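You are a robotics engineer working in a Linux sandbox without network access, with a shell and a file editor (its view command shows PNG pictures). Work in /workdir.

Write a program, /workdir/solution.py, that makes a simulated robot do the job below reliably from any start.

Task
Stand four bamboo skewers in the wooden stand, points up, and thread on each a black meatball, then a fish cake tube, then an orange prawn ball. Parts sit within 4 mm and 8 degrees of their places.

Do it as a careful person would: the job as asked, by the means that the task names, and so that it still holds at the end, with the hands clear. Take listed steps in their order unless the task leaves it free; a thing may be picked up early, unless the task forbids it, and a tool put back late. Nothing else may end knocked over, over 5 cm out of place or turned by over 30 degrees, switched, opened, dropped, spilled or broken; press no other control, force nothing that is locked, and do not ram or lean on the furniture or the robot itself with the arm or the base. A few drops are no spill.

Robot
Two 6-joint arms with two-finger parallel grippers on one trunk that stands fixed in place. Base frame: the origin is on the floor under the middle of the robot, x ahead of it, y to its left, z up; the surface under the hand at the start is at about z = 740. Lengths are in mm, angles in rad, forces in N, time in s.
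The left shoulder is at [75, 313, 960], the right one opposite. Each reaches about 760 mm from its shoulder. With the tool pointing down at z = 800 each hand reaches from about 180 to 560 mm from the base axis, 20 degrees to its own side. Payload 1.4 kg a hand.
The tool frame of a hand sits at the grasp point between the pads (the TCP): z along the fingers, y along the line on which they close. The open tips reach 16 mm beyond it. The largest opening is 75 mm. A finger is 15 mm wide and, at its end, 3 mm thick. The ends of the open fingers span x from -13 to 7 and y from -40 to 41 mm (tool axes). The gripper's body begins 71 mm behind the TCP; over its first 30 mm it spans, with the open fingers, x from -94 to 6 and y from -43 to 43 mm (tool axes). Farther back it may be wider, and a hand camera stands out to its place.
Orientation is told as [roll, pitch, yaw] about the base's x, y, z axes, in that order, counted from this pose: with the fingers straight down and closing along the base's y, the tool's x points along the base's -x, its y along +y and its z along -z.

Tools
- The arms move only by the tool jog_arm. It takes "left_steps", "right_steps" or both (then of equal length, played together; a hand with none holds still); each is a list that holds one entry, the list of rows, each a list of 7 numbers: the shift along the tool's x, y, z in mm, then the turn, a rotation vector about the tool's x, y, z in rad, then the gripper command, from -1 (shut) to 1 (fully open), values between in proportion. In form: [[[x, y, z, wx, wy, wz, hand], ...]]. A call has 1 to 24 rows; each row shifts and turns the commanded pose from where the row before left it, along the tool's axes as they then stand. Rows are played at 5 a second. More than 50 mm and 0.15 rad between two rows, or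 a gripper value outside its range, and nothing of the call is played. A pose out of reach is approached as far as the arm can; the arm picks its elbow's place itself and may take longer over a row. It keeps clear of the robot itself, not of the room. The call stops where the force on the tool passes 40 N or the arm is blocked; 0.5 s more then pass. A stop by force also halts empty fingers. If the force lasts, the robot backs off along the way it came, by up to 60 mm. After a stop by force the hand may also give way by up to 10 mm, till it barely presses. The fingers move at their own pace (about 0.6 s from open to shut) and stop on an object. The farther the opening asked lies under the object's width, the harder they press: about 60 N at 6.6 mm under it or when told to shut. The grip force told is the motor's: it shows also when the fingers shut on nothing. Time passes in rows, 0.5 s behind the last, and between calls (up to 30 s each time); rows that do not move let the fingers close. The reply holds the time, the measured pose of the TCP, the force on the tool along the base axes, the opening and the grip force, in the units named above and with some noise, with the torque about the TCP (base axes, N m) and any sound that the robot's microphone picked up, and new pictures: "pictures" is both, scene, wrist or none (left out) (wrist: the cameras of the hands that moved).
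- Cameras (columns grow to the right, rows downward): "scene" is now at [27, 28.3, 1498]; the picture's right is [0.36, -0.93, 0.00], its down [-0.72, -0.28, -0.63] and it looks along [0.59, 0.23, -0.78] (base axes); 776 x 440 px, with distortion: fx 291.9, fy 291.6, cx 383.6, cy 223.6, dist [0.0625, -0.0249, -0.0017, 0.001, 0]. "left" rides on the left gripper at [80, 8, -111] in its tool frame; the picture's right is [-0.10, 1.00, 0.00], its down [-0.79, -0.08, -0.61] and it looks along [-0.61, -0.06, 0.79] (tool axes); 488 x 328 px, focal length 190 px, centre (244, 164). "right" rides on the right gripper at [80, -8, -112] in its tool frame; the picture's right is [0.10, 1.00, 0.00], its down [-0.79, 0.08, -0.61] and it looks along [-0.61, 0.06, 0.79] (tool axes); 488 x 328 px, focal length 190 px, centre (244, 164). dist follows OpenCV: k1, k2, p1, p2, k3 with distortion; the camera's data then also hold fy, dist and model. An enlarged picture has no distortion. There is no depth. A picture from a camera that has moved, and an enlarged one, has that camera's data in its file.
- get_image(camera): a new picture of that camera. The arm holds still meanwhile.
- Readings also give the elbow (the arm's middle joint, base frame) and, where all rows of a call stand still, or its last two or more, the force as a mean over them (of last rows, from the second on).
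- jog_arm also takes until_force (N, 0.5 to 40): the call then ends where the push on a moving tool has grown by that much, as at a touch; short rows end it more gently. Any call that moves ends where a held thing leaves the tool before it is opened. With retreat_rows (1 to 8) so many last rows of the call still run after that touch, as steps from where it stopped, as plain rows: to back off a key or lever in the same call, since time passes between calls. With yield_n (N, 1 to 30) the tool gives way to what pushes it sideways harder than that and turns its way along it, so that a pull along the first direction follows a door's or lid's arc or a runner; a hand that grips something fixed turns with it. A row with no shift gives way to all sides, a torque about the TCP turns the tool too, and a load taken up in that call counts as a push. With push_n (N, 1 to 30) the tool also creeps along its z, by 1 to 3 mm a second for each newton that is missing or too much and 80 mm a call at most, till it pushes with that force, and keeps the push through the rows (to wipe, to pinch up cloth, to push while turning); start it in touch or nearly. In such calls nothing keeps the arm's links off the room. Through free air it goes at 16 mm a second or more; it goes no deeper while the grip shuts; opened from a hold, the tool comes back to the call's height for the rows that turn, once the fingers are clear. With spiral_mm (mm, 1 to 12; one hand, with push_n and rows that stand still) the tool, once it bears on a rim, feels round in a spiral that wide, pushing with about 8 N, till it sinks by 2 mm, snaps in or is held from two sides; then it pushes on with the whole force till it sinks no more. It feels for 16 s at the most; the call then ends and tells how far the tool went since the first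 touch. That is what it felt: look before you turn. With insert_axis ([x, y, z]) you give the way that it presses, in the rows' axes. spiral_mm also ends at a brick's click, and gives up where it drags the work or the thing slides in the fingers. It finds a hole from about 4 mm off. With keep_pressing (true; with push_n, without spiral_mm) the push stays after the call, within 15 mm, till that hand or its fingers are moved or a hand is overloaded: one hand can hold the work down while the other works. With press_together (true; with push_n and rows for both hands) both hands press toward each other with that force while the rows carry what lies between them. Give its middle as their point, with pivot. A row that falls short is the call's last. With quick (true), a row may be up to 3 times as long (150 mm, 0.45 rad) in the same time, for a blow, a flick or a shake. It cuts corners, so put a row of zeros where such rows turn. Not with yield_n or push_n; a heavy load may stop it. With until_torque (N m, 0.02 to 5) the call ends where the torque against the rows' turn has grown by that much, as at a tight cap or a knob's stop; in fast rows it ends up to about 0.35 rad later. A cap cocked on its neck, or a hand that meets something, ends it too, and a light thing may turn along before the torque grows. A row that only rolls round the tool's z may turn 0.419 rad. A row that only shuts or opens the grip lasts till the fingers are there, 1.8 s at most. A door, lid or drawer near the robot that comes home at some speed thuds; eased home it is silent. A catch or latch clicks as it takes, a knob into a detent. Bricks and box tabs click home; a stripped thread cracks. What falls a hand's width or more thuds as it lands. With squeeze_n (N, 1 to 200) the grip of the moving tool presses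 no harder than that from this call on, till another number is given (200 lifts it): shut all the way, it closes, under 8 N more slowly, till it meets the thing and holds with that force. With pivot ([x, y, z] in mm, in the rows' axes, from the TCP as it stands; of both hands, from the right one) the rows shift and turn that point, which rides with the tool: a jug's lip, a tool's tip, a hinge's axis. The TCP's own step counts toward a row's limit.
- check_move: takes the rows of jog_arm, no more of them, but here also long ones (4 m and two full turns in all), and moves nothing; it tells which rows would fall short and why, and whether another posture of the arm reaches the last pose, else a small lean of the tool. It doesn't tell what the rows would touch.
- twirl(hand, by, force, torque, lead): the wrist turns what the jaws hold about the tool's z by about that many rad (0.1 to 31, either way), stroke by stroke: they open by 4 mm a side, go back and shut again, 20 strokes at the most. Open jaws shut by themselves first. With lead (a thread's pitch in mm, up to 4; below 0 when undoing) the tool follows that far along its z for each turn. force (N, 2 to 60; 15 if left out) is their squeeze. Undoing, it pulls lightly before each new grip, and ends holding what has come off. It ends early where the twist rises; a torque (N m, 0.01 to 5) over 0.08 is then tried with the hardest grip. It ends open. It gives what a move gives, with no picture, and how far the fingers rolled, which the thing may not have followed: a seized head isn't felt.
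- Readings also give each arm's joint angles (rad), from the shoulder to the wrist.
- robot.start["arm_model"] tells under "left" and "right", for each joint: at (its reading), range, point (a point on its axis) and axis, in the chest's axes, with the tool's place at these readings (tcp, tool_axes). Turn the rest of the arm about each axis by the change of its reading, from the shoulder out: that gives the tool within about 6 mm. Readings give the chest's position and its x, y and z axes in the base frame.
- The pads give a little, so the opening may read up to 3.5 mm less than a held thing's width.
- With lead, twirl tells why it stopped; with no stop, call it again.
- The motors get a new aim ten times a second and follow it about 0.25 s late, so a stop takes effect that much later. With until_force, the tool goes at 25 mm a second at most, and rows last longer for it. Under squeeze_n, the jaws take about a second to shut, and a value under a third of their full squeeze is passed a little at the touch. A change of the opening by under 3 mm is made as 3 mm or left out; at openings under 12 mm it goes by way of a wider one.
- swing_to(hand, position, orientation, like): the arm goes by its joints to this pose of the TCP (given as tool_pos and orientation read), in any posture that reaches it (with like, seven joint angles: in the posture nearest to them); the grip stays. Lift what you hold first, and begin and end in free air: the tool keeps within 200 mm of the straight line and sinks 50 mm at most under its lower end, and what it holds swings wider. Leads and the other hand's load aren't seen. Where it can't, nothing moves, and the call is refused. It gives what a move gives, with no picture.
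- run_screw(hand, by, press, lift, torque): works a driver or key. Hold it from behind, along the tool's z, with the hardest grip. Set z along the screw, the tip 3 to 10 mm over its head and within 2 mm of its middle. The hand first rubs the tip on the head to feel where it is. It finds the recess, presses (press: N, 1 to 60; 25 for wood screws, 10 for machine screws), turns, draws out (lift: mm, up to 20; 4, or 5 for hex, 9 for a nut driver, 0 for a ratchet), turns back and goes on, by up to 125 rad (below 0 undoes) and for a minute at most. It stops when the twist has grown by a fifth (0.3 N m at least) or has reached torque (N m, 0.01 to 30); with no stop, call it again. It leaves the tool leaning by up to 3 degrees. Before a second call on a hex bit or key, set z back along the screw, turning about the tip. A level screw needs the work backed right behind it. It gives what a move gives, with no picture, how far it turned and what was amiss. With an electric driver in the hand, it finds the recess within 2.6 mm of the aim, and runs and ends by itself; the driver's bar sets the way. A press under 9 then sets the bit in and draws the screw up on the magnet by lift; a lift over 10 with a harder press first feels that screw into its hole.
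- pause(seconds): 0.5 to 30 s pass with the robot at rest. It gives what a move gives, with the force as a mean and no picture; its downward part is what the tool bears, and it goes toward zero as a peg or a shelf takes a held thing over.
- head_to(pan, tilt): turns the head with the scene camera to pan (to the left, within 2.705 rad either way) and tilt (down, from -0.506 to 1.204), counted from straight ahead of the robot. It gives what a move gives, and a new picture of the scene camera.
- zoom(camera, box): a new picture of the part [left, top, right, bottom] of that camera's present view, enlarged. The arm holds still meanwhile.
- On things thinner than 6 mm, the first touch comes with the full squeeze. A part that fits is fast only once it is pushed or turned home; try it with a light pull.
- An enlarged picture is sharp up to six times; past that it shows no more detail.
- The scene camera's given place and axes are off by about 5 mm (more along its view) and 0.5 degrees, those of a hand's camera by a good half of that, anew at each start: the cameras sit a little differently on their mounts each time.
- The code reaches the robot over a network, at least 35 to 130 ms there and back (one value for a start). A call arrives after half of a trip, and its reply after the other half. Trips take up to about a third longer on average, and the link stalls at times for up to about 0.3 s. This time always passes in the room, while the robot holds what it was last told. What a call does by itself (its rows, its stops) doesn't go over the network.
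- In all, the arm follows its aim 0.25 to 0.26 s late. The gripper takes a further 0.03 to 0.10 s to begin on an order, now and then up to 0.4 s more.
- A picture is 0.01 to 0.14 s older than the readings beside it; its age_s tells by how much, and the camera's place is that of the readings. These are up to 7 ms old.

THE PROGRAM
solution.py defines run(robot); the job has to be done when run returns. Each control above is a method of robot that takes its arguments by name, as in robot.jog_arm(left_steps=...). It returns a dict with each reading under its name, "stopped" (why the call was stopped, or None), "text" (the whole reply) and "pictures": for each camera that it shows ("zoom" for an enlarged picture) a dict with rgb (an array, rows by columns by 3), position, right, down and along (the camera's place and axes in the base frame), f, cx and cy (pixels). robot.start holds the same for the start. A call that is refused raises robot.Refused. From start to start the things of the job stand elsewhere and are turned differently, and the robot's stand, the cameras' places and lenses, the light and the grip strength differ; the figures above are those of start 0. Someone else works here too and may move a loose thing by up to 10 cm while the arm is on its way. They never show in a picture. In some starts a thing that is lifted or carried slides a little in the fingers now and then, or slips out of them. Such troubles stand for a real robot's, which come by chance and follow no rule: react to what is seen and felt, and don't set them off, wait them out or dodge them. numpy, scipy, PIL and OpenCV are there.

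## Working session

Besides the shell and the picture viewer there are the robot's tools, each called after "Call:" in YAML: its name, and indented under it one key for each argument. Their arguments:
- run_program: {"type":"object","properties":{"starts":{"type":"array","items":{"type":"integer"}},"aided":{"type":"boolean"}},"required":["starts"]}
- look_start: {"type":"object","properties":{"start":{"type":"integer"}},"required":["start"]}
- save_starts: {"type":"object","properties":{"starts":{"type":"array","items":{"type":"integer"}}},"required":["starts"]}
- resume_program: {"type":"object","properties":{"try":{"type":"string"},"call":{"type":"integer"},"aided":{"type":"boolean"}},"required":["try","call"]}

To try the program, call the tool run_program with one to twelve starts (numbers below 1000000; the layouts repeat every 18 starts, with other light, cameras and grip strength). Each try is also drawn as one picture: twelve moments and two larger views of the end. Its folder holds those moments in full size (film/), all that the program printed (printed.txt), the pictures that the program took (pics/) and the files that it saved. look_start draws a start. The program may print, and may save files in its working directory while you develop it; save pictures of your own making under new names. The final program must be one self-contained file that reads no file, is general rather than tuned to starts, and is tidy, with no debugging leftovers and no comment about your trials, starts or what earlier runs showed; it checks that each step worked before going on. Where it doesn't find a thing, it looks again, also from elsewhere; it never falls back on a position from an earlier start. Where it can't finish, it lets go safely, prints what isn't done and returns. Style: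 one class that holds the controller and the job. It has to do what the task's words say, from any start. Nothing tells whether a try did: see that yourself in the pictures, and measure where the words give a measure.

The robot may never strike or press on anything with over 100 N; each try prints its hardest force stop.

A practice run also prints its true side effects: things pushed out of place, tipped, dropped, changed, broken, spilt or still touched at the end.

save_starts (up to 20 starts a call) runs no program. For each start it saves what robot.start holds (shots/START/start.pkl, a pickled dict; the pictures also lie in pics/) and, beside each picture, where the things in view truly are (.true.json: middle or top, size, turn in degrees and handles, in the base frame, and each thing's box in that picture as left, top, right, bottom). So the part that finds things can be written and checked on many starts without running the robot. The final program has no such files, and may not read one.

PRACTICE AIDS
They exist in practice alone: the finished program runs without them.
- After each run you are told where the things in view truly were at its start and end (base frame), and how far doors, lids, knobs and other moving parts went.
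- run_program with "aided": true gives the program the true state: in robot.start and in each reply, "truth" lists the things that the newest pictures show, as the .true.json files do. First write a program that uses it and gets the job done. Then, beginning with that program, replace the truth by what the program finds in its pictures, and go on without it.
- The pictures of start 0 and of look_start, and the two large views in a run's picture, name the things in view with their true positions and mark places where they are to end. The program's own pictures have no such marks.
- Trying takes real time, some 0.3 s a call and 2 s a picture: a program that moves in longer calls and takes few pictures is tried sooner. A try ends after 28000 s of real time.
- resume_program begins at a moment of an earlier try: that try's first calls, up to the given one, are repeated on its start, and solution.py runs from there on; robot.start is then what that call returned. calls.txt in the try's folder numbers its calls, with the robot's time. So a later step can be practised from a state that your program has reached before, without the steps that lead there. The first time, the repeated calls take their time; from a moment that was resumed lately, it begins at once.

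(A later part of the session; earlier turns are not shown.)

```bash
cd /workdir && cat src/25_plan.py src/30_see.py
```

```text
    # ------------------------------------------------------------------ finding a free way

    @staticmethod
    def hand_spheres(arm, opening):
        """Spheres that fill the fingers, the palm, the motor and the camera, in the tool frame."""
        rows = []
        for z in np.arange(14.3, -62, -4.5):
            front, back, thick = (np.interp(-z, -FINGER[:, 0], FINGER[:, k]) for k in (1, 2, 3))
            xs = np.linspace(front + thick / 2, back - thick / 2, int((back - front) / max(4.5, thick / 2)) + 1)
            rows += [[x, side * (opening + thick) / 2, z, thick / 2] for x in xs for side in (-1, 1)]
        lens = carry(inverse(arm.tool_fix) @ arm.mount, [0, 0, -11])
        return np.vstack([rows, spheres(np.mgrid[-82:-4:6j, -32:32:5j, -78:-77].T, 16),
                          spheres(spaced(np.array([-45, 0, -90]), [-45, 0, -190], 20), 33),
                          spheres([-80, 0, -100], 18), spheres(spaced(np.array([-20, 0, -121]), lens, 7), 6),
                          spheres(lens, 16)])

    @staticmethod
    def thing_spheres(thing):
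        """Spheres that fill a skewer or a piece of food, in its own frame."""
        if thing.kind is SKEWER:
            heights = np.arange(2, TIP[2], 4.0)
            return spheres(np.outer(heights, UP), np.where(heights < PADDLE[1, 2], 5.0, 2.3))
        if thing.kind is TUBE:
            return spheres(np.outer([-5.0, 0.0, 5.0], UP), TUBE.radius + 1)
        return spheres(np.zeros(3), thing.kind.radius)

    def placed_spheres(self, thing):
        own = self.thing_spheres(thing)
        return spheres(carry(thing.pose, own[:, :3]), own[:, 3])

    def arm_spheres(self, arm, tools, q, opening, loaded=True):
        """Middles and radii of spheres that fill the hand, its load and the forearm at many poses."""
        hand = self.hand_spheres(arm, opening)
        if loaded and arm.load is not None:
            load = self.thing_spheres(arm.load)
            hand = np.vstack([hand, spheres(carry(arm.hold, load[:, :3]), load[:, 3])])
        joints = self.chain(arm, q)[1]
        links = [joints[:, a] + (joints[:, a + 1] - joints[:, a]) * share
                 for a, count in ((2, 10), (3, 3), (4, 2)) for share in np.arange(count) / count]
        middles = np.concatenate([carry(tools, hand[:, :3]), np.stack(links, 1)], 1)
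        return middles, np.r_[hand[:, 3], np.full(len(links), 46.0)]

    def obstacles(self, arm, things, planning):
        """Spheres for these things, the clutter and the other arm, which in a plan is where it will watch from."""
        other = self.other(arm)
        tool = other.watch if planning else self.tool(other)
        middles, radii = self.arm_spheres(other, tool[None], self.solve(other, tool[None])[0], other.width)
        return np.vstack([self.clutter, spheres(middles[0, ::-3], radii[::-3] + 20), *map(self.placed_spheres, things)])

    def other(self, arm):
        return self.right if arm is self.left else self.left

    def things(self, *but):
        """What stands on the table, without these."""
        left_out = [id(thing) for thing in (*but, self.left.load, self.right.load)]
        return [thing for thing in self.skewers + self.parts if id(thing) not in left_out]

    def room(self, middles, radii, obstacles, floor=0.0):
        """The least distance of an arm's spheres to anything, at each pose. They may come close to the floor level."""
        gaps = middles[..., 2] - TABLE_Z + 7 * (floor >= TABLE_Z)
        if self.stand is not None:
            for box, place in ((STAND, self.stand), (HOLDER, self.holder), (BOARD, self.board), (CARD, self.board)):
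                gaps = np.minimum(gaps, box_distance(box, carry(inverse(place), middles.reshape(-1, 3))).reshape(gaps.shape)
                                  + 7 * (floor >= box[1, 2]))
        gaps = (gaps - radii).min(1)
        for index, points in enumerate(middles):
            near = obstacles[box_distance(np.array([points.min(0), points.max(0)]), obstacles[:, :3]) - obstacles[:, 3] < 80]
            gaps[index] = (cdist(points, near[:, :3]) - radii[:, None] - near[:, 3]).min(initial=gaps[index])
        return gaps

    def detour(self, arm, start, end, attempt):
        """Poses to pass on the way: none, then ever higher and nearer to the shoulder, then by chance."""
        if attempt == 0:
            return []
        height = min(start[2, 3], end[2, 3]) + 25 * attempt if attempt < 12 else self.random.uniform(840, 1080)
        passes = []
        for end_pose in (start, end):
            out = (end_pose[:3, 3] - arm.points[0]) * [1, 1, 0]
            rise = max(height - end_pose[2, 3], 0)
            back = np.clip(np.linalg.norm(out) - 480, 0, 0.5 * rise)
            passes.append(shifted(end_pose, rise * UP - back * unit(out)))
        if attempt >= 12:
            passes.insert(1, shifted(nudged(passes[0], difference(passes[1], passes[0]) / 2), self.random.normal(0, [70, 70, 25])))
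            passes = [shifted(passed, self.random.normal(0, [15, 15, 0])) for passed in passes]
        return passes

    def find_way(self, arm, target):
        """Joint angles along a way to a true pose that keeps clear of everything that is known, or None."""
        start, obstacles = self.tool(arm), self.obstacles(arm, self.things(), planning=False)
        for keep, attempt in [*product((15.0, 9.0), range(14)), *product((5.0,), range(60))]:
            stops = [start, *self.detour(arm, start, target, attempt), target]
            legs = [between(a, b, 22) for a, b in zip(stops, stops[1:]) if np.abs(a - b).max() > 1e-6]
            path = np.concatenate([start[None]] + legs)
            q, margin = self.joints_for(arm, path)
            in_reach = margin[-1] >= 0 and margin[1:].min() >= min(0.02, margin[0], margin[-1]) - 0.005
            if not in_reach or np.abs(np.diff(q, axis=0)).max() > 0.4:
                continue
            room = self.room(*self.arm_spheres(arm, path, q, arm.width), obstacles)
            ends = [room[k] - 1 + 0.2 * np.linalg.norm(path[:, :3, 3] - path[k, :3, 3], axis=1) for k in (0, -1)]
            if np.all(room >= np.minimum(keep, np.minimum(*ends))):
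                return q[1:]
        return None

    def travel(self, arm, target):
        """Move to a true pose by a free way. An idle arm that blocks the busy one moves aside."""
        if self.is_at(arm, target, 2):
            return
        way = self.find_way(arm, target)
        if way is None and arm is self.busy:
            self.travel(self.other(arm), self.other(arm).aside)
            way = self.find_way(arm, target)
        if way is None:
            raise RuntimeError(f"the {arm.name} arm finds no free way to {np.round(target[:3, 3])}")
        self.move(arm, way)

    def rate(self, arm, visits, opening, things, floor=0.0):
        """How good each of many choices is in reach and room, or 0 where it can't be done.

        visits is a list of tool poses that a choice needs, each an array over the choices.
        """
        choices, visits = visits[0].shape[:-2], np.reshape(visits, (len(visits), -1, 4, 4))
        score = np.zeros(visits.shape[1])
        able = np.flatnonzero(np.all(np.linalg.norm(carry(visits, WRIST) - arm.points[1], axis=-1) < WRIST_REACH, 0))
        if len(able):
            q, margin = self.joints_for(arm, visits[:, able].reshape(-1, 4, 4))
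            margin = margin.reshape(len(visits), -1).min(0)
            q, able, margin = q.reshape(len(visits), -1, 6)[:, margin > 0.03], able[margin > 0.03], margin[margin > 0.03]
        if len(able):
            hand = self.arm_spheres(arm, visits[:, able].reshape(-1, 4, 4), q.reshape(-1, 6), opening, loaded=False)
            room = self.room(*hand, self.obstacles(arm, things, planning=True), floor).reshape(len(visits), -1).min(0)
            stretch = np.linalg.norm(visits[0, able, :3, 3] - arm.points[0], axis=1)
            ease = np.minimum(2.5 * margin, 0.5) + 0.1 * (np.sin(q[0, :, 4]) + np.cos(q[0, :, 5]) - 1)
            score[able] = (np.minimum(room / 10, 1) + ease) * np.minimum(550 / stretch, 1) * (room > 2.5)
        return score.reshape(choices)
    # ------------------------------------------------------------------ pictures

    @staticmethod
    def view_of(picture):
        axes = turn(turn_vector(np.transpose([picture["right"], picture["down"], picture["along"]])))
        return Record(rgb=np.asarray(picture["rgb"], np.float32), pose=pose(picture["position"], axes), f=picture["f"],
                      centre=np.array([picture["cx"], picture["cy"]], float), white=np.ones(3))

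    def enlarge(self, camera, whole, middle, half_width):
        """An enlarged picture about a pixel of the camera's whole view."""
        size = np.array(whole.rgb.shape[1::-1], float)
        half = size * np.clip(half_width / size[0], 1 / 12, 0.5)
        middle = np.clip(middle, half, size - half)
        box = [int(round(v)) for v in (*(middle - half), *(middle + half))]
        return self.view_of(self.robot.zoom(camera=camera, box=box)["pictures"]["zoom"])

    def scene_view(self, point, half_width):
        """The scene camera's picture of so many mm to each side of a point."""
        whole = with_pose(self.scene, self.scene.pose @ self.scene_fix)
        distance = np.linalg.norm(point - whole.pose[:3, 3])
        view = self.enlarge("scene", whole, project(whole, point), whole.f * half_width / distance)
        view.pose = view.pose @ self.scene_fix
        view.white, view.arms = self.scene.white, self.arms_in_sight(view)
        return view

    def as_hand_view(self, arm, view):
        view.read = arm.read @ arm.mount
        view.pose = self.bend(arm, arm.q, arm.play, arm.errors) @ view.read
        view.arms = self.arms_in_sight(view)
        return view

    def arms_in_sight(self, view):
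        """Spheres for what the arms now cover of a view."""
        found = []
        for arm in self.arms:
            middles, radii = self.arm_spheres(arm, self.tool(arm)[None], arm.q[None], arm.width, loaded=False)
            found.append(spheres(middles[0], radii + (1.0 if arm.calibrated else 5.0)))
        found = np.vstack(found)
        return found[np.linalg.norm(found[:, :3] - view.pose[:3, 3], axis=1) > found[:, 3] + 8]

    def covered(self, view, points, but=None):
        """Which points the arms, the skewers or the food hide in a view."""
        balls = [view.arms] + [self.placed_spheres(thing) for thing in self.skewers + self.parts if thing is not but]
        return hidden_by_spheres(np.vstack(balls), view.pose[:3, 3], points)

    def look(self, arm):
        """Take the hand camera's whole picture and learn from it where the hand is."""
        self.play_rows(arm, [], 1, pictures="wrist")
        arm.whole = self.as_hand_view(arm, self.view_of(self.reply["pictures"][arm.name]))
        return self.locate_hand(arm, arm.whole)

    def look_closely(self, arm, point, half_width):
        """The hand camera's picture of so many mm to each side of a point."""
        whole = with_pose(arm.whole, self.tool(arm) @ inverse(arm.tool_fix) @ arm.mount)
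        depth = (point - whole.pose[:3, 3]) @ whole.pose[:3, 2]
        view = self.enlarge(arm.name, whole, project(whole, point), whole.f * half_width / depth)
        view.white = arm.whole.white
        return self.as_hand_view(arm, view)

    def fixture_edges(self, view, step=4.0):
        """Edge points of stand, holder and board that the view shows, with normals to the brighter side."""
        eye, groups = view.pose[:3, 3], []
        stand = box_outline(STAND, carry(inverse(self.stand), eye), step)
        holder = box_outline(HOLDER, carry(inverse(self.holder), eye), step)
        board_eye = carry(inverse(self.board), eye)
        sides = [2] + [1] * int(board_eye[1] > BOARD[0, 1] + 40) + [3] * int(board_eye[1] < BOARD[1, 1] - 40)
        for body, place, outline, sign in ((0, self.stand, stand, 1), (0, self.stand, rim_outline(LABEL, range(4), step), -1),
                                           (1, self.holder, holder, 1), (2, self.board, rim_outline(BOARD, sides, 2 * step), -1)):
            points = carry(place, outline[0])
            pixels, normals = picture_normals(view, points, outline[1] @ place[:3, :3].T, outline[2] @ place[:3, :3].T)
            seen = in_picture(view, pixels, 3) & ((points - eye) @ view.pose[:3, 2] > 20)
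            grown = np.array([[-3.0], [3.0]])
            if body > 0:
                seen &= ~hidden_by_box(STAND + grown, self.stand, eye, points)
            if body > 1:
                seen &= ~hidden_by_box(HOLDER + grown, self.holder, eye, points)
            seen &= ~self.covered(view, points)
            groups.append((points[seen], pixels[seen], sign * normals[seen], np.full(seen.sum(), body)))
        return [np.concatenate(column) for column in zip(*groups)]

    def match_fixtures(self, view, reach):
        """Fixture edge points, where the picture shows them, normals, bodies, and the share found."""
        points, pixels, normals, bodies = self.fixture_edges(view)
        light = view.rgb[..., 1:].mean(-1)
        light = blurred((light / max(np.median(light), 1.0)) ** 1.5, 0.7)
        found, height = find_steps(light, pixels, normals, reach)
        good = height > 0.035
        return points[good], found[good], normals[good], bodies[good], len(points)

    def rough_hand_pose(self, view, spread):
        """Search for the camera pose that lays the stand and holder on their colours."""
        red, yellow = hues(blurred(view.rgb, 1.0) / view.white)
        free = blurred(view.rgb[..., 0], 1.0) > 0.3 * np.percentile(view.rgb[..., 0], 80)
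        brown = blurred(np.where((red > 0.08) & (yellow > 0.04), 1.0, -1.0 * free), 1.5)
        green = blurred(np.where(red < -0.1, 1.0, -1.0 * free), 1.5)
        top = np.mgrid[-41:42:8, -112:113:8, 788:789].reshape(3, -1).T
        around = box_outline(STAND + [[-4], [4]], carry(inverse(self.stand), view.pose[:3, 3]), 6)[0]
        marks = [(brown, 1.0, carry(self.stand, top[box_distance(LABEL, top) > 3])),
                 (brown, -1.0, carry(self.stand, around)),
                 (brown, -0.3, carry(self.stand, spaced(np.array([-34, -48, 788]), [-34, 48, 788], 6))),
                 (green, 0.4, carry(self.holder, np.mgrid[-12:13:8, -76:77:8, 780:781].reshape(3, -1).T))]

        def score(step):
            moved = with_pose(view, nudged(view.pose, step))
            return sum(weight * np.mean(sample(image, pixels) * in_picture(view, pixels))
                       for image, weight, pixels in ((i, w, project(moved, p)) for i, w, p in marks))

        mean, covariance = np.zeros(6), spread @ spread.T
        for _ in range(14):
            steps = self.random.multivariate_normal(mean, covariance, 120)
            best = steps[np.argsort([-score(step) for step in steps])[:18]]
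            covariance = 0.7 * (best - mean).T @ (best - mean) / len(best) + 0.3 * covariance
            mean = best.mean(0)
        return mean

    def locate_hand(self, arm, view):
        """Match the fixtures in a hand picture and update the arm's errors. Returns whether it matched."""
        prior = view.pose
        slope = np.stack([difference(self.bend(arm, arm.q, arm.play, arm.errors + 0.01 * step) @ view.read, prior)
                          for step in np.diag(ERROR_SPREAD)], 1) / (0.01 * ERROR_SPREAD)
        expected = slope @ arm.covariance @ slope.T + np.diag([0.1, 0.1, 0.1, 0.0004, 0.0004, 0.0004]) ** 2
        spread = np.linalg.cholesky(expected)
        doubt = view.f * np.sqrt(np.trace(expected[3:, 3:]) + np.trace(expected[:3, :3]) / 250 ** 2)
        view.white = self.white_of(view)
        step = self.rough_hand_pose(view, spread) if doubt > 2.5 else np.zeros(6)
        for reach in (5, 3, 2, 1.5) if doubt > 1.2 else (3, 2, 1.5):
            points, found, normals, _, total = self.match_fixtures(with_pose(view, nudged(prior, step)), reach)
            if len(points) < 30:
                return False
            noise = 0.2 * np.sqrt(max(len(points) / 40, 1))

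            def errors(x, start=step):
                return np.sum((project(with_pose(view, nudged(prior, start + x)), points) - found) * normals, -1) / noise

            scale = reach / 5 / noise
            step = step + robust_fit(errors, 3 * spread, scale)[0]
        near = np.abs(errors(0, step)) * noise < 0.6
        points, found, normals = points[near], found[near], normals[near]
        if len(points) < max(30, 0.45 * total):
            return False
        step, left = robust_fit(lambda x: errors(x, 0), spread, 1e3)
        if step @ np.linalg.solve(expected, step) > 60:
            return False
        gain = arm.covariance @ slope.T @ np.linalg.inv(expected)
        arm.errors = arm.errors + gain @ step
        arm.covariance = arm.covariance - gain @ (expected - left) @ gain.T
        view.pose = self.bend(arm, arm.q, arm.play, arm.errors) @ view.read
        self.carry_load(arm)
        return True

    @staticmethod
    def find_fingertips(arm, views):
        """Where the hand truly sits before its camera, or None. Only the fingers are dark in all the views."""
        own = with_pose(views[0], arm.mount)
        light = blurred(np.max([view.rgb[..., 1] for view in views], 0), 0.7)
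        tips = (FINGERTIP + [0, arm.width / 2, 0]) * [[1, -1, 1], [1, 1, 1]]
        ray = rays(own, np.stack(np.indices(light.shape)[::-1], -1) + 0.5)
        on_back = arm.mount[:3, 3] + ray * (FINGERTIP[0] - arm.mount[0, 3]) / ray[..., :1]
        found = []
        for tip in tips:
            near = (np.abs(on_back - tip) < [1, 14, 22]).all(-1)
            dark, bright = np.percentile(light[near], [3, 70])
            labels = cv2.connectedComponents((near & (light < (dark + bright) / 2)).astype(np.uint8))[1]
            counts = np.bincount(labels[near & (on_back[..., 2] < tip[2] - 18)], minlength=2)
            finger = labels == 1 + counts[1:].argmax()
            end = finger & (on_back[..., 2] > on_back[finger, 2].max(initial=0) - 3)
            if bright < 2 * dark or not end.any() or not 1.5 < np.ptp(on_back[end, 1]) < 5:
                return None
            found.append(np.argwhere(end).mean(0)[::-1] + 0.5)
        base = pose(FINGERTIP * [1, 0, 1])

        def errors(x):
            return (project(own, carry(nudged(base, x) @ inverse(base), tips)) - found).ravel() / 0.3

        step = robust_fit(errors, np.diag(MOUNT_SPREAD), 1e3)[0]
        return nudged(base, step) @ inverse(base) if np.abs(step / MOUNT_SPREAD).max() < 4 else None

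    @staticmethod
    def white_of(view):
        """The colour cast of a picture, from its brighter and nearly grey pixels."""
        pixels = blurred(view.rgb, 1.5)[::3, ::3].reshape(-1, 3)
        red, yellow = hues(pixels)
        grey = pixels[(np.abs(red) < 0.09) & (np.abs(yellow) < 0.13) & (pixels[:, 1] > np.percentile(pixels[:, 1], 50))]
        colour = np.median((grey + 1) / (grey[:, 1:2] + 1), 0) if len(grey) else np.ones(3)
        return colour

    # ------------------------------------------------------------------ the fixtures

    def find_block(self, view, mask, box):
        """The flat pose of the patch in the mask that best has this box's size, or None."""
        mask = cv2.morphologyEx(mask.astype(np.uint8), cv2.MORPH_OPEN, np.ones((3, 3)))
        size, best = box[1] - box[0], None
        for contour in cv2.findContours(mask, cv2.RETR_EXTERNAL, cv2.CHAIN_APPROX_NONE)[0]:
            pixels = contour[:, 0] + 0.5
            if len(pixels) < 30 or rays(view, pixels)[:, 2].max() > -0.3:
                continue
            ground = at_height(view, pixels, box[:, 2].mean())
            middle, sides, angle = cv2.minAreaRect(ground[:, :2].astype(np.float32))
            yaw = angle * DEG + (np.pi / 2 if sides[0] > sides[1] else 0)
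            sight = np.r_[middle, box[:, 2].mean()] - view.pose[:3, 3]
            depth = size[0] + size[2] * abs(sight[0] / sight[2])
            misfit = abs(max(sides) / size[1] - 1) + abs(min(sides) / depth - 1)
            if misfit < 0.5 and (best is None or misfit < best[0]):
                best = misfit, flat_pose(*middle, (yaw + np.pi / 2) % np.pi - np.pi / 2)

    def fit_fixtures(self, views, reaches, camera_spread):
        """Fit the scene camera's pose and the places of stand, holder and board; returns the share that matched."""
        spread = np.diag(np.r_[camera_spread, [20, 20, 0.1] * 3])
        for reach in reaches:
            matches = [self.match_fixtures(view, reach) for view in views]
            places = [self.stand, self.holder, self.board]
            total = difference(self.scene_fix, np.eye(4))

            def moved(x):
                return [nudged(place, np.r_[x[k:k + 2], 0, 0, 0, x[k + 2]]) for place, k in zip(places, (6, 9, 12))]

            def errors(x):
                changes = np.array([new @ inverse(old) for new, old in zip(moved(x), places)])
                rows = []
                for view, (points, found, normals, bodies, _) in zip(views, matches):
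                    points = (changes[bodies, :3, :3] @ points[..., None])[..., 0] + changes[bodies, :3, 3]
                    seen = project(with_pose(view, view.pose @ nudged(np.eye(4), x[:6])), points)
                    rows.append(np.sum((seen - found) * normals, -1) / 0.8)
                return np.r_[np.concatenate(rows), np.repeat((total + x[:6]) / SCENE_SPREAD / 5, 25)]

            x = robust_fit(errors, spread, reach / 4)[0]
            self.stand, self.holder, self.board = moved(x)
            self.scene_fix = self.scene_fix @ nudged(np.eye(4), x[:6])
            for view in views:
                view.pose = view.pose @ nudged(np.eye(4), x[:6])
        bodies = np.concatenate([match[3] for match in matches])
        near = np.abs(errors(x)[:len(bodies)]) < 1
        return near.sum() / sum(match[4] for match in matches) * (near[bodies == 0].sum() > 80)

    def fit_closely(self, wide, camera_spread):
        close = [self.scene_view(carry(place, [0, 0, 790]), 170) for place in (self.stand, self.holder)]
        return self.fit_fixtures([wide, *close], (5, 3, 2, 2), camera_spread) > 0.6

    def find_blocks(self, wide, camera_spread):
        """Find the brown stand and the green holder anew. Returns whether they matched."""
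        red, yellow = hues(blurred(wide.rgb, 1.0) / wide.white)
        stand = self.find_block(wide, (red > 0.08) & (yellow > 0.04), STAND)
        holder = self.find_block(wide, red < -0.1, HOLDER)
        if stand is None or holder is None:
            return False
        self.stand, self.holder = stand, holder
        for reaches in ((8, 6, 4, 2), (8, 4, 2)):
            self.board = self.holder @ pose(BOARD_FROM_HOLDER)
            self.fit_fixtures([wide], reaches, camera_spread)
        return self.fit_closely(wide, camera_spread)

    def find_fixtures(self):
        """Find the stand, the holder and the board; the first time, learn the scene camera's pose from them."""
        if self.stand is not None:
            wide, fixed = self.scene_view(carry(self.board, [-50, 0, BOARD_Z]), 600), np.zeros(6)
            if self.fit_closely(wide, fixed) or self.find_blocks(wide, fixed):
                return
        for pan, tilt in ((0.0, 0.95), (0.3, 0.9), (-0.3, 0.9), (0.0, 0.7)):
            self.scene = self.view_of(self.robot.head_to(pan=pan, tilt=tilt)["pictures"]["scene"])
            self.scene_fix = np.eye(4)
            wide = self.scene_view(at_height(self.scene, self.scene.centre, BOARD_Z), 600)
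            wide.white = self.scene.white = self.white_of(wide)
            if self.find_blocks(wide, SCENE_SPREAD):
                return
        raise RuntimeError("the stand and the skewer holder were not found")
```

```bash
cd /workdir && cat src/40_things.py src/45_survey.py src/50_ready.py
```

```text
    # ------------------------------------------------------------------ skewers and food in pictures

    def outline(self, view, thing, place):
        """The points of a thing's outline that a view shows if it is at that place, and outward vectors."""
        eye = view.pose[:3, 3]
        pieces = [carry(place, revolved(thing.kind.body))]
        if thing.kind is SKEWER:
            pieces.append(carry(place, corners(PADDLE)))
        for arm in self.arms:
            if arm.load is thing and thing.kind is not SKEWER:
                side = self.tool(arm)[:3, 1]
                squash = np.clip(1 - (arm.width + 0.5) / (2 * thing.kind.radius), 0, 0.3)
                pieces[0] = pieces[0] - squash * np.outer((pieces[0] - place[:3, 3]) @ side, side)
        rims = [silhouette(piece, eye, 1.5) for piece in pieces]
        facing = place[:3, 2] @ unit(eye - place[:3, 3])
        if thing.kind is TUBE and abs(facing) > 0.5:
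            points, outward = silhouette(carry(place, revolved([(TUBE_BORE, np.sign(facing) * TUBE.half)])), eye, 1.0)
            rims.append((points, -outward))
        points, outward = (np.vstack(column) for column in zip(*rims))
        seen = in_picture(view, project(view, points), 4) & ~self.covered(view, points + 0.5 * outward, thing)
        for box, where in ((STAND, self.stand), (HOLDER, self.holder)):
            seen &= ~hidden_by_box(box + [[0], [1]], where, eye, points)
        return points[seen], outward[seen]

    @staticmethod
    def edge_profiles(view, kind, points, outward, offsets):
        """How much it looks like the rim of this kind of thing, at offsets (mm) outward of the points."""
        pixel = np.linalg.norm(points - view.pose[:3, 3], axis=1).mean() / view.f
        image = blurred(view.rgb / view.white, 1.0)
        half = max(0.2, 1.2 * pixel)

        def colours(shift):
            return sample(image, project(view, points[:, None] + outward[:, None] * (offsets + shift)[:, None]))

        inner, outer = colours(-half), colours(half)
        change = (outer - inner) / ((outer + inner).mean(-1, keepdims=True) + 40)
        grey = change.mean(-1, keepdims=True)
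        strength = np.linalg.norm(np.concatenate([grey, 2 * (change - grey)], -1), axis=-1)
        if kind is MEATBALL:
            strength = strength * np.where(grey[..., 0] > 0, 1, 0.3)
        elif kind is TUBE:
            strength = strength + 4 * np.clip(change[..., 2] - change[..., 0], 0, 0.02)
        return strength * likeness(colours(-half - 0.5), kind)

    def search_outline(self, profiles, slope, reach):
        """The parameters (in standard deviations) that lay most outline points on a rim."""
        best, radius = np.zeros(slope.shape[1]), 1.3
        while True:
            width = max(radius * np.linalg.norm(slope, axis=1).mean() / 5, 0.15)
            wide = maximum_filter1d(profiles / (profiles + 0.06), 2 * int(width / PROFILE_STEP) + 1, axis=1)
            tries = best + radius * self.random.normal(size=(2000, len(best))) * self.random.uniform(0.3, 1, (2000, 1))
            index = np.clip((tries @ slope.T + reach) / PROFILE_STEP + 0.5, 0, wide.shape[1] - 1).astype(int)
            score = wide[np.arange(len(slope)), index].mean(1) - 0.006 * np.sum(tries ** 2, 1)
            best, radius = tries[np.argsort(-score)[:5]].mean(0), 0.45 * radius
            if width <= 0.15:
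                return best

    def fit_thing(self, thing, views, spread, pivot=(0, 0, 0)):
        """Fit a thing's outline in the views; returns its pose and the share of the outline that matched.

        The columns of spread are the likely shifts and turns about the pivot, a point of the thing.
        """
        about = thing.pose @ pose(pivot)
        z = np.zeros(spread.shape[1])
        for stage in range(3):
            place = nudged(about, spread @ z) @ pose(np.negative(pivot))
            outlines = [(view, *self.outline(view, thing, place)) for view in views]
            outlines = [outline for outline in outlines if len(outline[1]) >= 6]
            if not outlines:
                return thing.pose, 0.0
            points, outward = (np.vstack([outline[k] for outline in outlines]) for k in (1, 2))
            slope = np.c_[outward, np.cross(points - carry(place, pivot), outward)] @ spread
            reach = 1.0 + (3 * np.linalg.norm(slope, axis=1).max() if stage == 0 else 0)
            offsets = np.arange(-reach, reach, PROFILE_STEP)
            profiles = np.vstack([self.edge_profiles(outline[0], thing.kind, *outline[1:], offsets) for outline in outlines])
            if stage == 0:
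                z = self.search_outline(profiles, slope, reach)
                continue
            found, height = peak(profiles, offsets, 0.4)
            good = height > 0.02
            owner = np.concatenate([np.full(len(outline[1]), k) for k, outline in enumerate(outlines)])
            growth = np.eye(len(outlines))[owner] * (0.1 if thing.kind is SKEWER else 0.4)
            rows, aim = np.c_[slope, growth][good], (found + slope @ z)[good]
            x = np.r_[z, np.zeros(len(outlines))]
            for _ in range(5):
                weight = 1 / (1 + ((rows @ x - aim) / 0.3) ** 2) / 0.7 ** 2
                x = np.linalg.solve(rows.T @ (rows * weight[:, None]) + np.eye(len(x)), rows.T @ (weight * aim))
            z = x[:len(z)]
        pixel = np.array([np.linalg.norm(view.pose[:3, 3] - place[:3, 3]) / view.f for view, _, _ in outlines])
        share = np.sum(np.abs(rows @ x - aim) < 0.3 + 0.8 * pixel[owner[good]]) / len(points)
        return nudged(about, spread @ z) @ pose(np.negative(pivot)), share


    def hole_axis(self, part):
        """The axis of a ball's hole that best suits the pictures of it, and how plainly the hole shows."""
        score = np.zeros(len(DIRECTIONS))
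        for view in part.views:
            facing = DIRECTIONS @ unit(view.pose[:3, 3] - view.middle)
            darkness = self.hole_darkness(view, view.middle, DIRECTIONS * np.sign(facing)[:, None])
            score += np.clip((np.abs(facing) - 0.35) / 0.2, 0, 1) * (darkness - 0.2) - 0.02 * facing ** 2
        best = np.argmax(score - 0.005 * DIRECTIONS[:, 2])
        return DIRECTIONS[best], score[best]

    @staticmethod
    def hole_darkness(view, centre, axes):
        """How much darker it is in the mouth of a hole with each of these axes than to both sides of it."""
        sight = unit(view.pose[:3, 3] - centre)
        light = blurred(view.rgb[..., :2].mean(-1), 0.9 * view.f / np.linalg.norm(view.pose[:3, 3] - centre)) + 8
        across = unit(np.cross(axes, sight))
        inward = np.cross(across, axes)
        around = [sample(light, project(view, centre + 10.5 * axes + 7.5 * side)) for side in (across, inward, -across)]
        return 1 - sample(light, project(view, centre + 9.5 * axes)) / np.min(around, 0)

    # ------------------------------------------------------------------ what is on the table

    def floor_under(self, points):
        """The height of the table, the board, the holder or the stand under points."""
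        height = np.full(np.shape(points)[:-1], TABLE_Z)
        for box, place in ((BOARD, self.board), (HOLDER, self.holder), (STAND, self.stand)):
            over = np.all(np.abs(carry(inverse(place), points)[..., :2]) < box[1, :2], -1)
            height = np.where(over, box[1, 2], height)
        return height

    def from_above(self, view, z):
        """A grid of points over the table at a height, their colours in a view, and which of them it shows."""
        grid = np.stack(np.meshgrid(*(np.arange(*span, MAP_STEP) for span in TABLE_MAP), z, indexing="ij"), -1)[:, :, 0]
        points = carry(self.board, grid.reshape(-1, 3)).reshape(grid.shape)
        pixels = project(view, points)
        return points, sample(blurred(view.rgb / view.white, 0.7), pixels), in_picture(view, pixels, 6)

    def behind_fixtures(self, view, points, margin=0.0):
        grown = np.array([[-margin], [margin]])
        return np.any([hidden_by_box(box + grown, place, view.pose[:3, 3], points)
                       for box, place in ((STAND, self.stand), (HOLDER, self.holder), (CARD, self.board))], 0)

    def find_clutter(self, view):
        """Take each large coloured patch that is not part of the kit for a heap to keep clear of."""
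        points, colours, _ = self.from_above(view, TABLE_Z)
        coloured = (np.abs(hues(colours)).max(0) > 0.2) & ~self.behind_fixtures(view, points, 8)
        patches = cv2.morphologyEx(coloured.astype(np.uint8), cv2.MORPH_CLOSE, np.ones((5, 5)))
        depth = cv2.distanceTransform(patches, cv2.DIST_L2, 5) * MAP_STEP
        labels = cv2.connectedComponents(patches)[1]
        heap = np.isin(labels, labels[depth > 30]) & (depth > 4)
        heap[np.any(np.indices(heap.shape) % 8, 0)] = False
        radius = np.minimum(depth[heap], 100)
        self.clutter = spheres(points[heap] + np.outer(0.5 * radius + 5, UP), radius + 10)

    def blobs(self, view):
        """Places, the likeliest first, where a view shows an unknown patch of a part's size that stands out."""
        found = []
        for floor in (BOARD_Z, STAND[1, 2]):
            points, colours, shown = self.from_above(view, floor + 3)
            change = np.log(colours + 10) - np.log(cv2.medianBlur(np.clip(colours, 0, 255).astype(np.uint8), 35) + 10.0)
            grey = change.mean(-1, keepdims=True)
            unlike = np.minimum(np.abs(grey[..., 0]) + 4 * np.linalg.norm(change - grey, axis=-1), 0.7)
            for part in self.parts:
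                known = spheres(part.pose[:3, 3], 16)
                unlike[hidden_by_spheres(known, view.pose[:3, 3], points.reshape(-1, 3)).reshape(unlike.shape)] = 0
            score = blurred(unlike, 6 / MAP_STEP) - blurred(unlike, 16 / MAP_STEP)
            peaks = shown & (score > 0.08) & (score == cv2.dilate(score, np.ones((9, 9))))
            under = self.floor_under(points[peaks])
            middles = at_height(view, project(view, points[peaks]), under[:, None] + 3) + 9.5 * UP
            fits = (np.abs(under - floor) < 12) & ~self.behind_fixtures(view, middles + 6 * UP)
            fits &= ~hidden_by_spheres(self.clutter - [0, 0, 0, 10], view.pose[:3, 3], middles)
            found += zip(score[peaks][fits], middles[fits])
        return [middle for _, middle in sorted(found, key=lambda blob: -blob[0])]

    def examine(self, view, middle, kinds):
        """The piece of food of one of these kinds that a close view shows near a point, or None."""
        level = [turn(UP * yaw)[:, 0] for yaw in np.arange(6) * np.pi / 6]
        best, most = None, 0.0
        for kind, axis in [(kind, axis) for kind in kinds for axis in [UP] + level * (kind is TUBE)]:
            part = Record(kind=kind, skewer=None, views=[], pose=pose(middle, turn_onto(UP, axis)))
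            for doubt in (5, 1):
                pixel, height = project(view, part.pose[:3, 3]), kind.half if axis is UP else kind.radius
                floor = self.floor_under(at_height(view, pixel, max(middle[2], BOARD_Z + height)))
                part.pose[:3, 3] = at_height(view, pixel, floor + height)
                part.pose, share = self.fit_thing(part, [view], np.diag([doubt, doubt, 0.3, 0, 0, 0.2 * (axis is not UP)]))
            centre = part.pose[:3, 3]
            if share < (0.55 if kind is TUBE and axis is UP else 0.72) or self.covered(view, centre[None])[0] or not self.has_tint(view, part):
                continue
            facing = part.pose[:3, 2] @ unit(view.pose[:3, 3] - centre)
            if kind is TUBE and abs(facing) > 0.6:
                end = part.pose[:3, 2] * np.sign(facing)
                share += 0.2 if self.hole_darkness(view, centre + end, end[None])[0] > 0.35 else -1
            if share > most:
                best, most = part, share
        if best is not None:
            self.orient(best, view)
        return best

    def has_tint(self, view, part):
        """Whether what shows inside a part's outline has the part's colour."""
        centre = part.pose[:3, 3]
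        inside = centre + 8 * (DIRECTIONS[::20] * [1, 1, 0]) @ turn_onto(UP, unit(view.pose[:3, 3] - centre)).T
        inside = inside[~self.covered(view, inside, part) & in_picture(view, project(view, inside))]
        if len(inside) < 15:
            return False
        colours = sample(blurred(view.rgb / view.white, 1.5), project(view, inside))
        tint = *np.median(hues(colours), 1), np.median(colours) / np.percentile(view.rgb, 80)
        return all(low < value < high for value, (low, high) in zip(tint, part.kind.tint))

    def orient(self, part, view):
        """Set a ball's axis by its hole, with one more view. One that leans only a little stands on its flat end."""
        if part.kind is not TUBE:
            part.views.append(Record(**vars(view), middle=part.pose[:3, 3]))
            axis = self.hole_axis(part)[0]
            part.pose = pose(part.pose[:3, 3], turn_onto(UP, UP if angle_between(axis, UP) < 18 * DEG else axis))

    def missing_food(self):
        return [kind for kind in FOOD if sum(part.kind is kind for part in self.parts) < len(STAND_SLOTS)]

    def find_food(self, wide, close_view):
        """Add the loose food that a wide view shows, until every piece is known."""
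        views = []
        for shift in (0, 8, -8):
            for middle in self.blobs(wide)[:20] if self.missing_food() else []:
                middle = middle + shift * unit((middle - wide.pose[:3, 3]) * [1, 1, 0])
                if not self.missing_food() or self.covered(wide, middle[None])[0]:
                    continue
                view = next((view for view in views if in_picture(view, project(view, middle), 55)), None)
                if view is None:
                    view = close_view(middle, 160)
                    views.append(view)
                part = self.examine(view, middle, self.missing_food())
                self.parts += [part] * (part is not None)

    def slots(self):
        return [self.stand @ pose([0, y, STAND_FLOOR]) for y in STAND_SLOTS]

    def holder_slots(self):
        return [self.holder @ pose([0, y, HOLDER_FLOOR]) for y in HOLDER_SLOTS]

    def standing(self):
        return [skewer for skewer in self.skewers if skewer.slot is not None]

    def food_on(self, skewer):
        return [part for part in self.parts if part.skewer is skewer]

    def loose_food(self):
        return [part for part in self.parts if part.skewer is None]

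    def measure_skewer(self, skewer, views, slot):
        """Find how a skewer leans in a slot, and move its food along. Returns whether the views show it."""
        before, skewer.pose = skewer.pose, slot
        place, share = self.fit_thing(skewer, views, LEAN_SPREAD, LEAN_PIVOT)
        skewer.pose = place if share > 0.45 else before
        for part in self.food_on(skewer):
            part.pose = skewer.pose @ pose(part.kind.seat * UP)
        return share > 0.45

    def find_threaded(self, skewer, kind, views):
        """The part of this kind that the views show in its seat on a skewer, or None."""
        part = Record(kind=kind, skewer=skewer, views=[], pose=skewer.pose @ pose(kind.seat * UP))
        part.pose, share = self.fit_thing(part, views, np.diag([1.5, 1.5, 1.2, 0, 0, 0]))
        return part if share > 0.4 and any(self.has_tint(view, part) for view in views) else None

    def find_skewers(self):
        """Add the skewers that stand in the stand, with their food, and those in the holder."""
        view = self.scene_view(carry(self.stand, [0, 0, 835]), 160)
        for index, slot in enumerate(self.slots()):
            skewer = Record(kind=SKEWER, pose=slot, slot=index)
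            for kind in FOOD[::-1]:
                part = self.find_threaded(skewer, kind, [view])
                self.parts += [part] * (part is not None)
            if self.measure_skewer(skewer, [view], slot) or self.food_on(skewer):
                self.skewers.append(skewer)
        view = self.scene_view(carry(self.holder, [0, 0, 835]), 160)
        for slot in self.holder_slots():
            skewer = Record(kind=SKEWER, pose=slot, slot=None)
            if len(self.skewers) < len(STAND_SLOTS) and self.measure_skewer(skewer, [view], slot):
                self.skewers.append(skewer)

    def survey(self):
        """Move the arms aside and find everything anew but what they hold."""
        self.park()
        self.find_fixtures()
        loads = [arm.load for arm in self.arms if arm.load is not None]
        self.skewers = [thing for thing in loads if thing.kind is SKEWER]
        self.parts = [thing for thing in loads if thing.kind is not SKEWER]
        for arm in self.arms:
            arm.watch = self.facing_stand(-55 * DEG * arm.side, 45 * DEG, 265, 985)
        wide = self.scene_view(carry(self.board, [-50, 0, BOARD_Z]), 600)
        self.find_clutter(wide)
        self.find_skewers()
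        self.find_food(wide, self.scene_view)
        for arm in self.arms:
            if self.missing_food() and arm.calibrated and arm.load is None:
                self.watch(arm)
                self.find_food(arm.whole, partial(self.look_closely, arm))

    # ------------------------------------------------------------------ getting ready

    def facing_stand(self, heading, tilt, distance, height):
        return pose(carry(self.stand, height * UP) - distance * turn(UP * heading)[:, 0], tool_axes(heading, tilt))

    def is_at(self, arm, target, within=20):
        return np.linalg.norm(difference(self.tool(arm), target) * [1, 1, 1, 200, 200, 200]) < within

    def park(self):
        for arm in (self.busy, self.other(self.busy)):
            if not self.is_at(arm, arm.aside):
                self.travel(arm, arm.aside)

    def watch(self, arm):
        """Bring an arm to where its camera sees the stand from the side."""
        if self.is_at(arm, arm.watch):
            return
        self.travel(arm, arm.watch)
        self.set_opening(arm, FULL_OPENING)
        if not self.look(arm):
            raise RuntimeError(f"the {arm.name} camera doesn't find the stand where it was")

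    def calibrate(self, arm):
        """Learn an arm's errors, and where its fingers are, from several views of the stand."""
        self.park()
        self.busy = arm
        self.set_opening(arm, FULL_OPENING)
        ahead, matches, close_views = bearing(self.stand[:3, 3] - arm.points[0]), 0, []
        for swing, tilt, distance, height in CALIBRATION_POSES:
            target = self.facing_stand(ahead + swing * arm.side * DEG, tilt * DEG, distance, height + 70 * bool(self.standing()))
            if self.rate(arm, [target], FULL_OPENING, self.things()) > 0:
                self.travel(arm, shifted(target, max(960 - height, 0) * UP * (matches == 0)))
                matches += self.look(arm)
                close_views.append(self.enlarge(arm.name, arm.whole, project(with_pose(arm.whole, arm.mount), np.zeros(3)), 80))
        tool_fix = self.find_fingertips(arm, close_views) if matches >= 3 else None
        if tool_fix is None:
            raise RuntimeError(f"the {arm.name} hand couldn't be located in its pictures")
        arm.tool_fix, arm.calibrated = tool_fix, True
```

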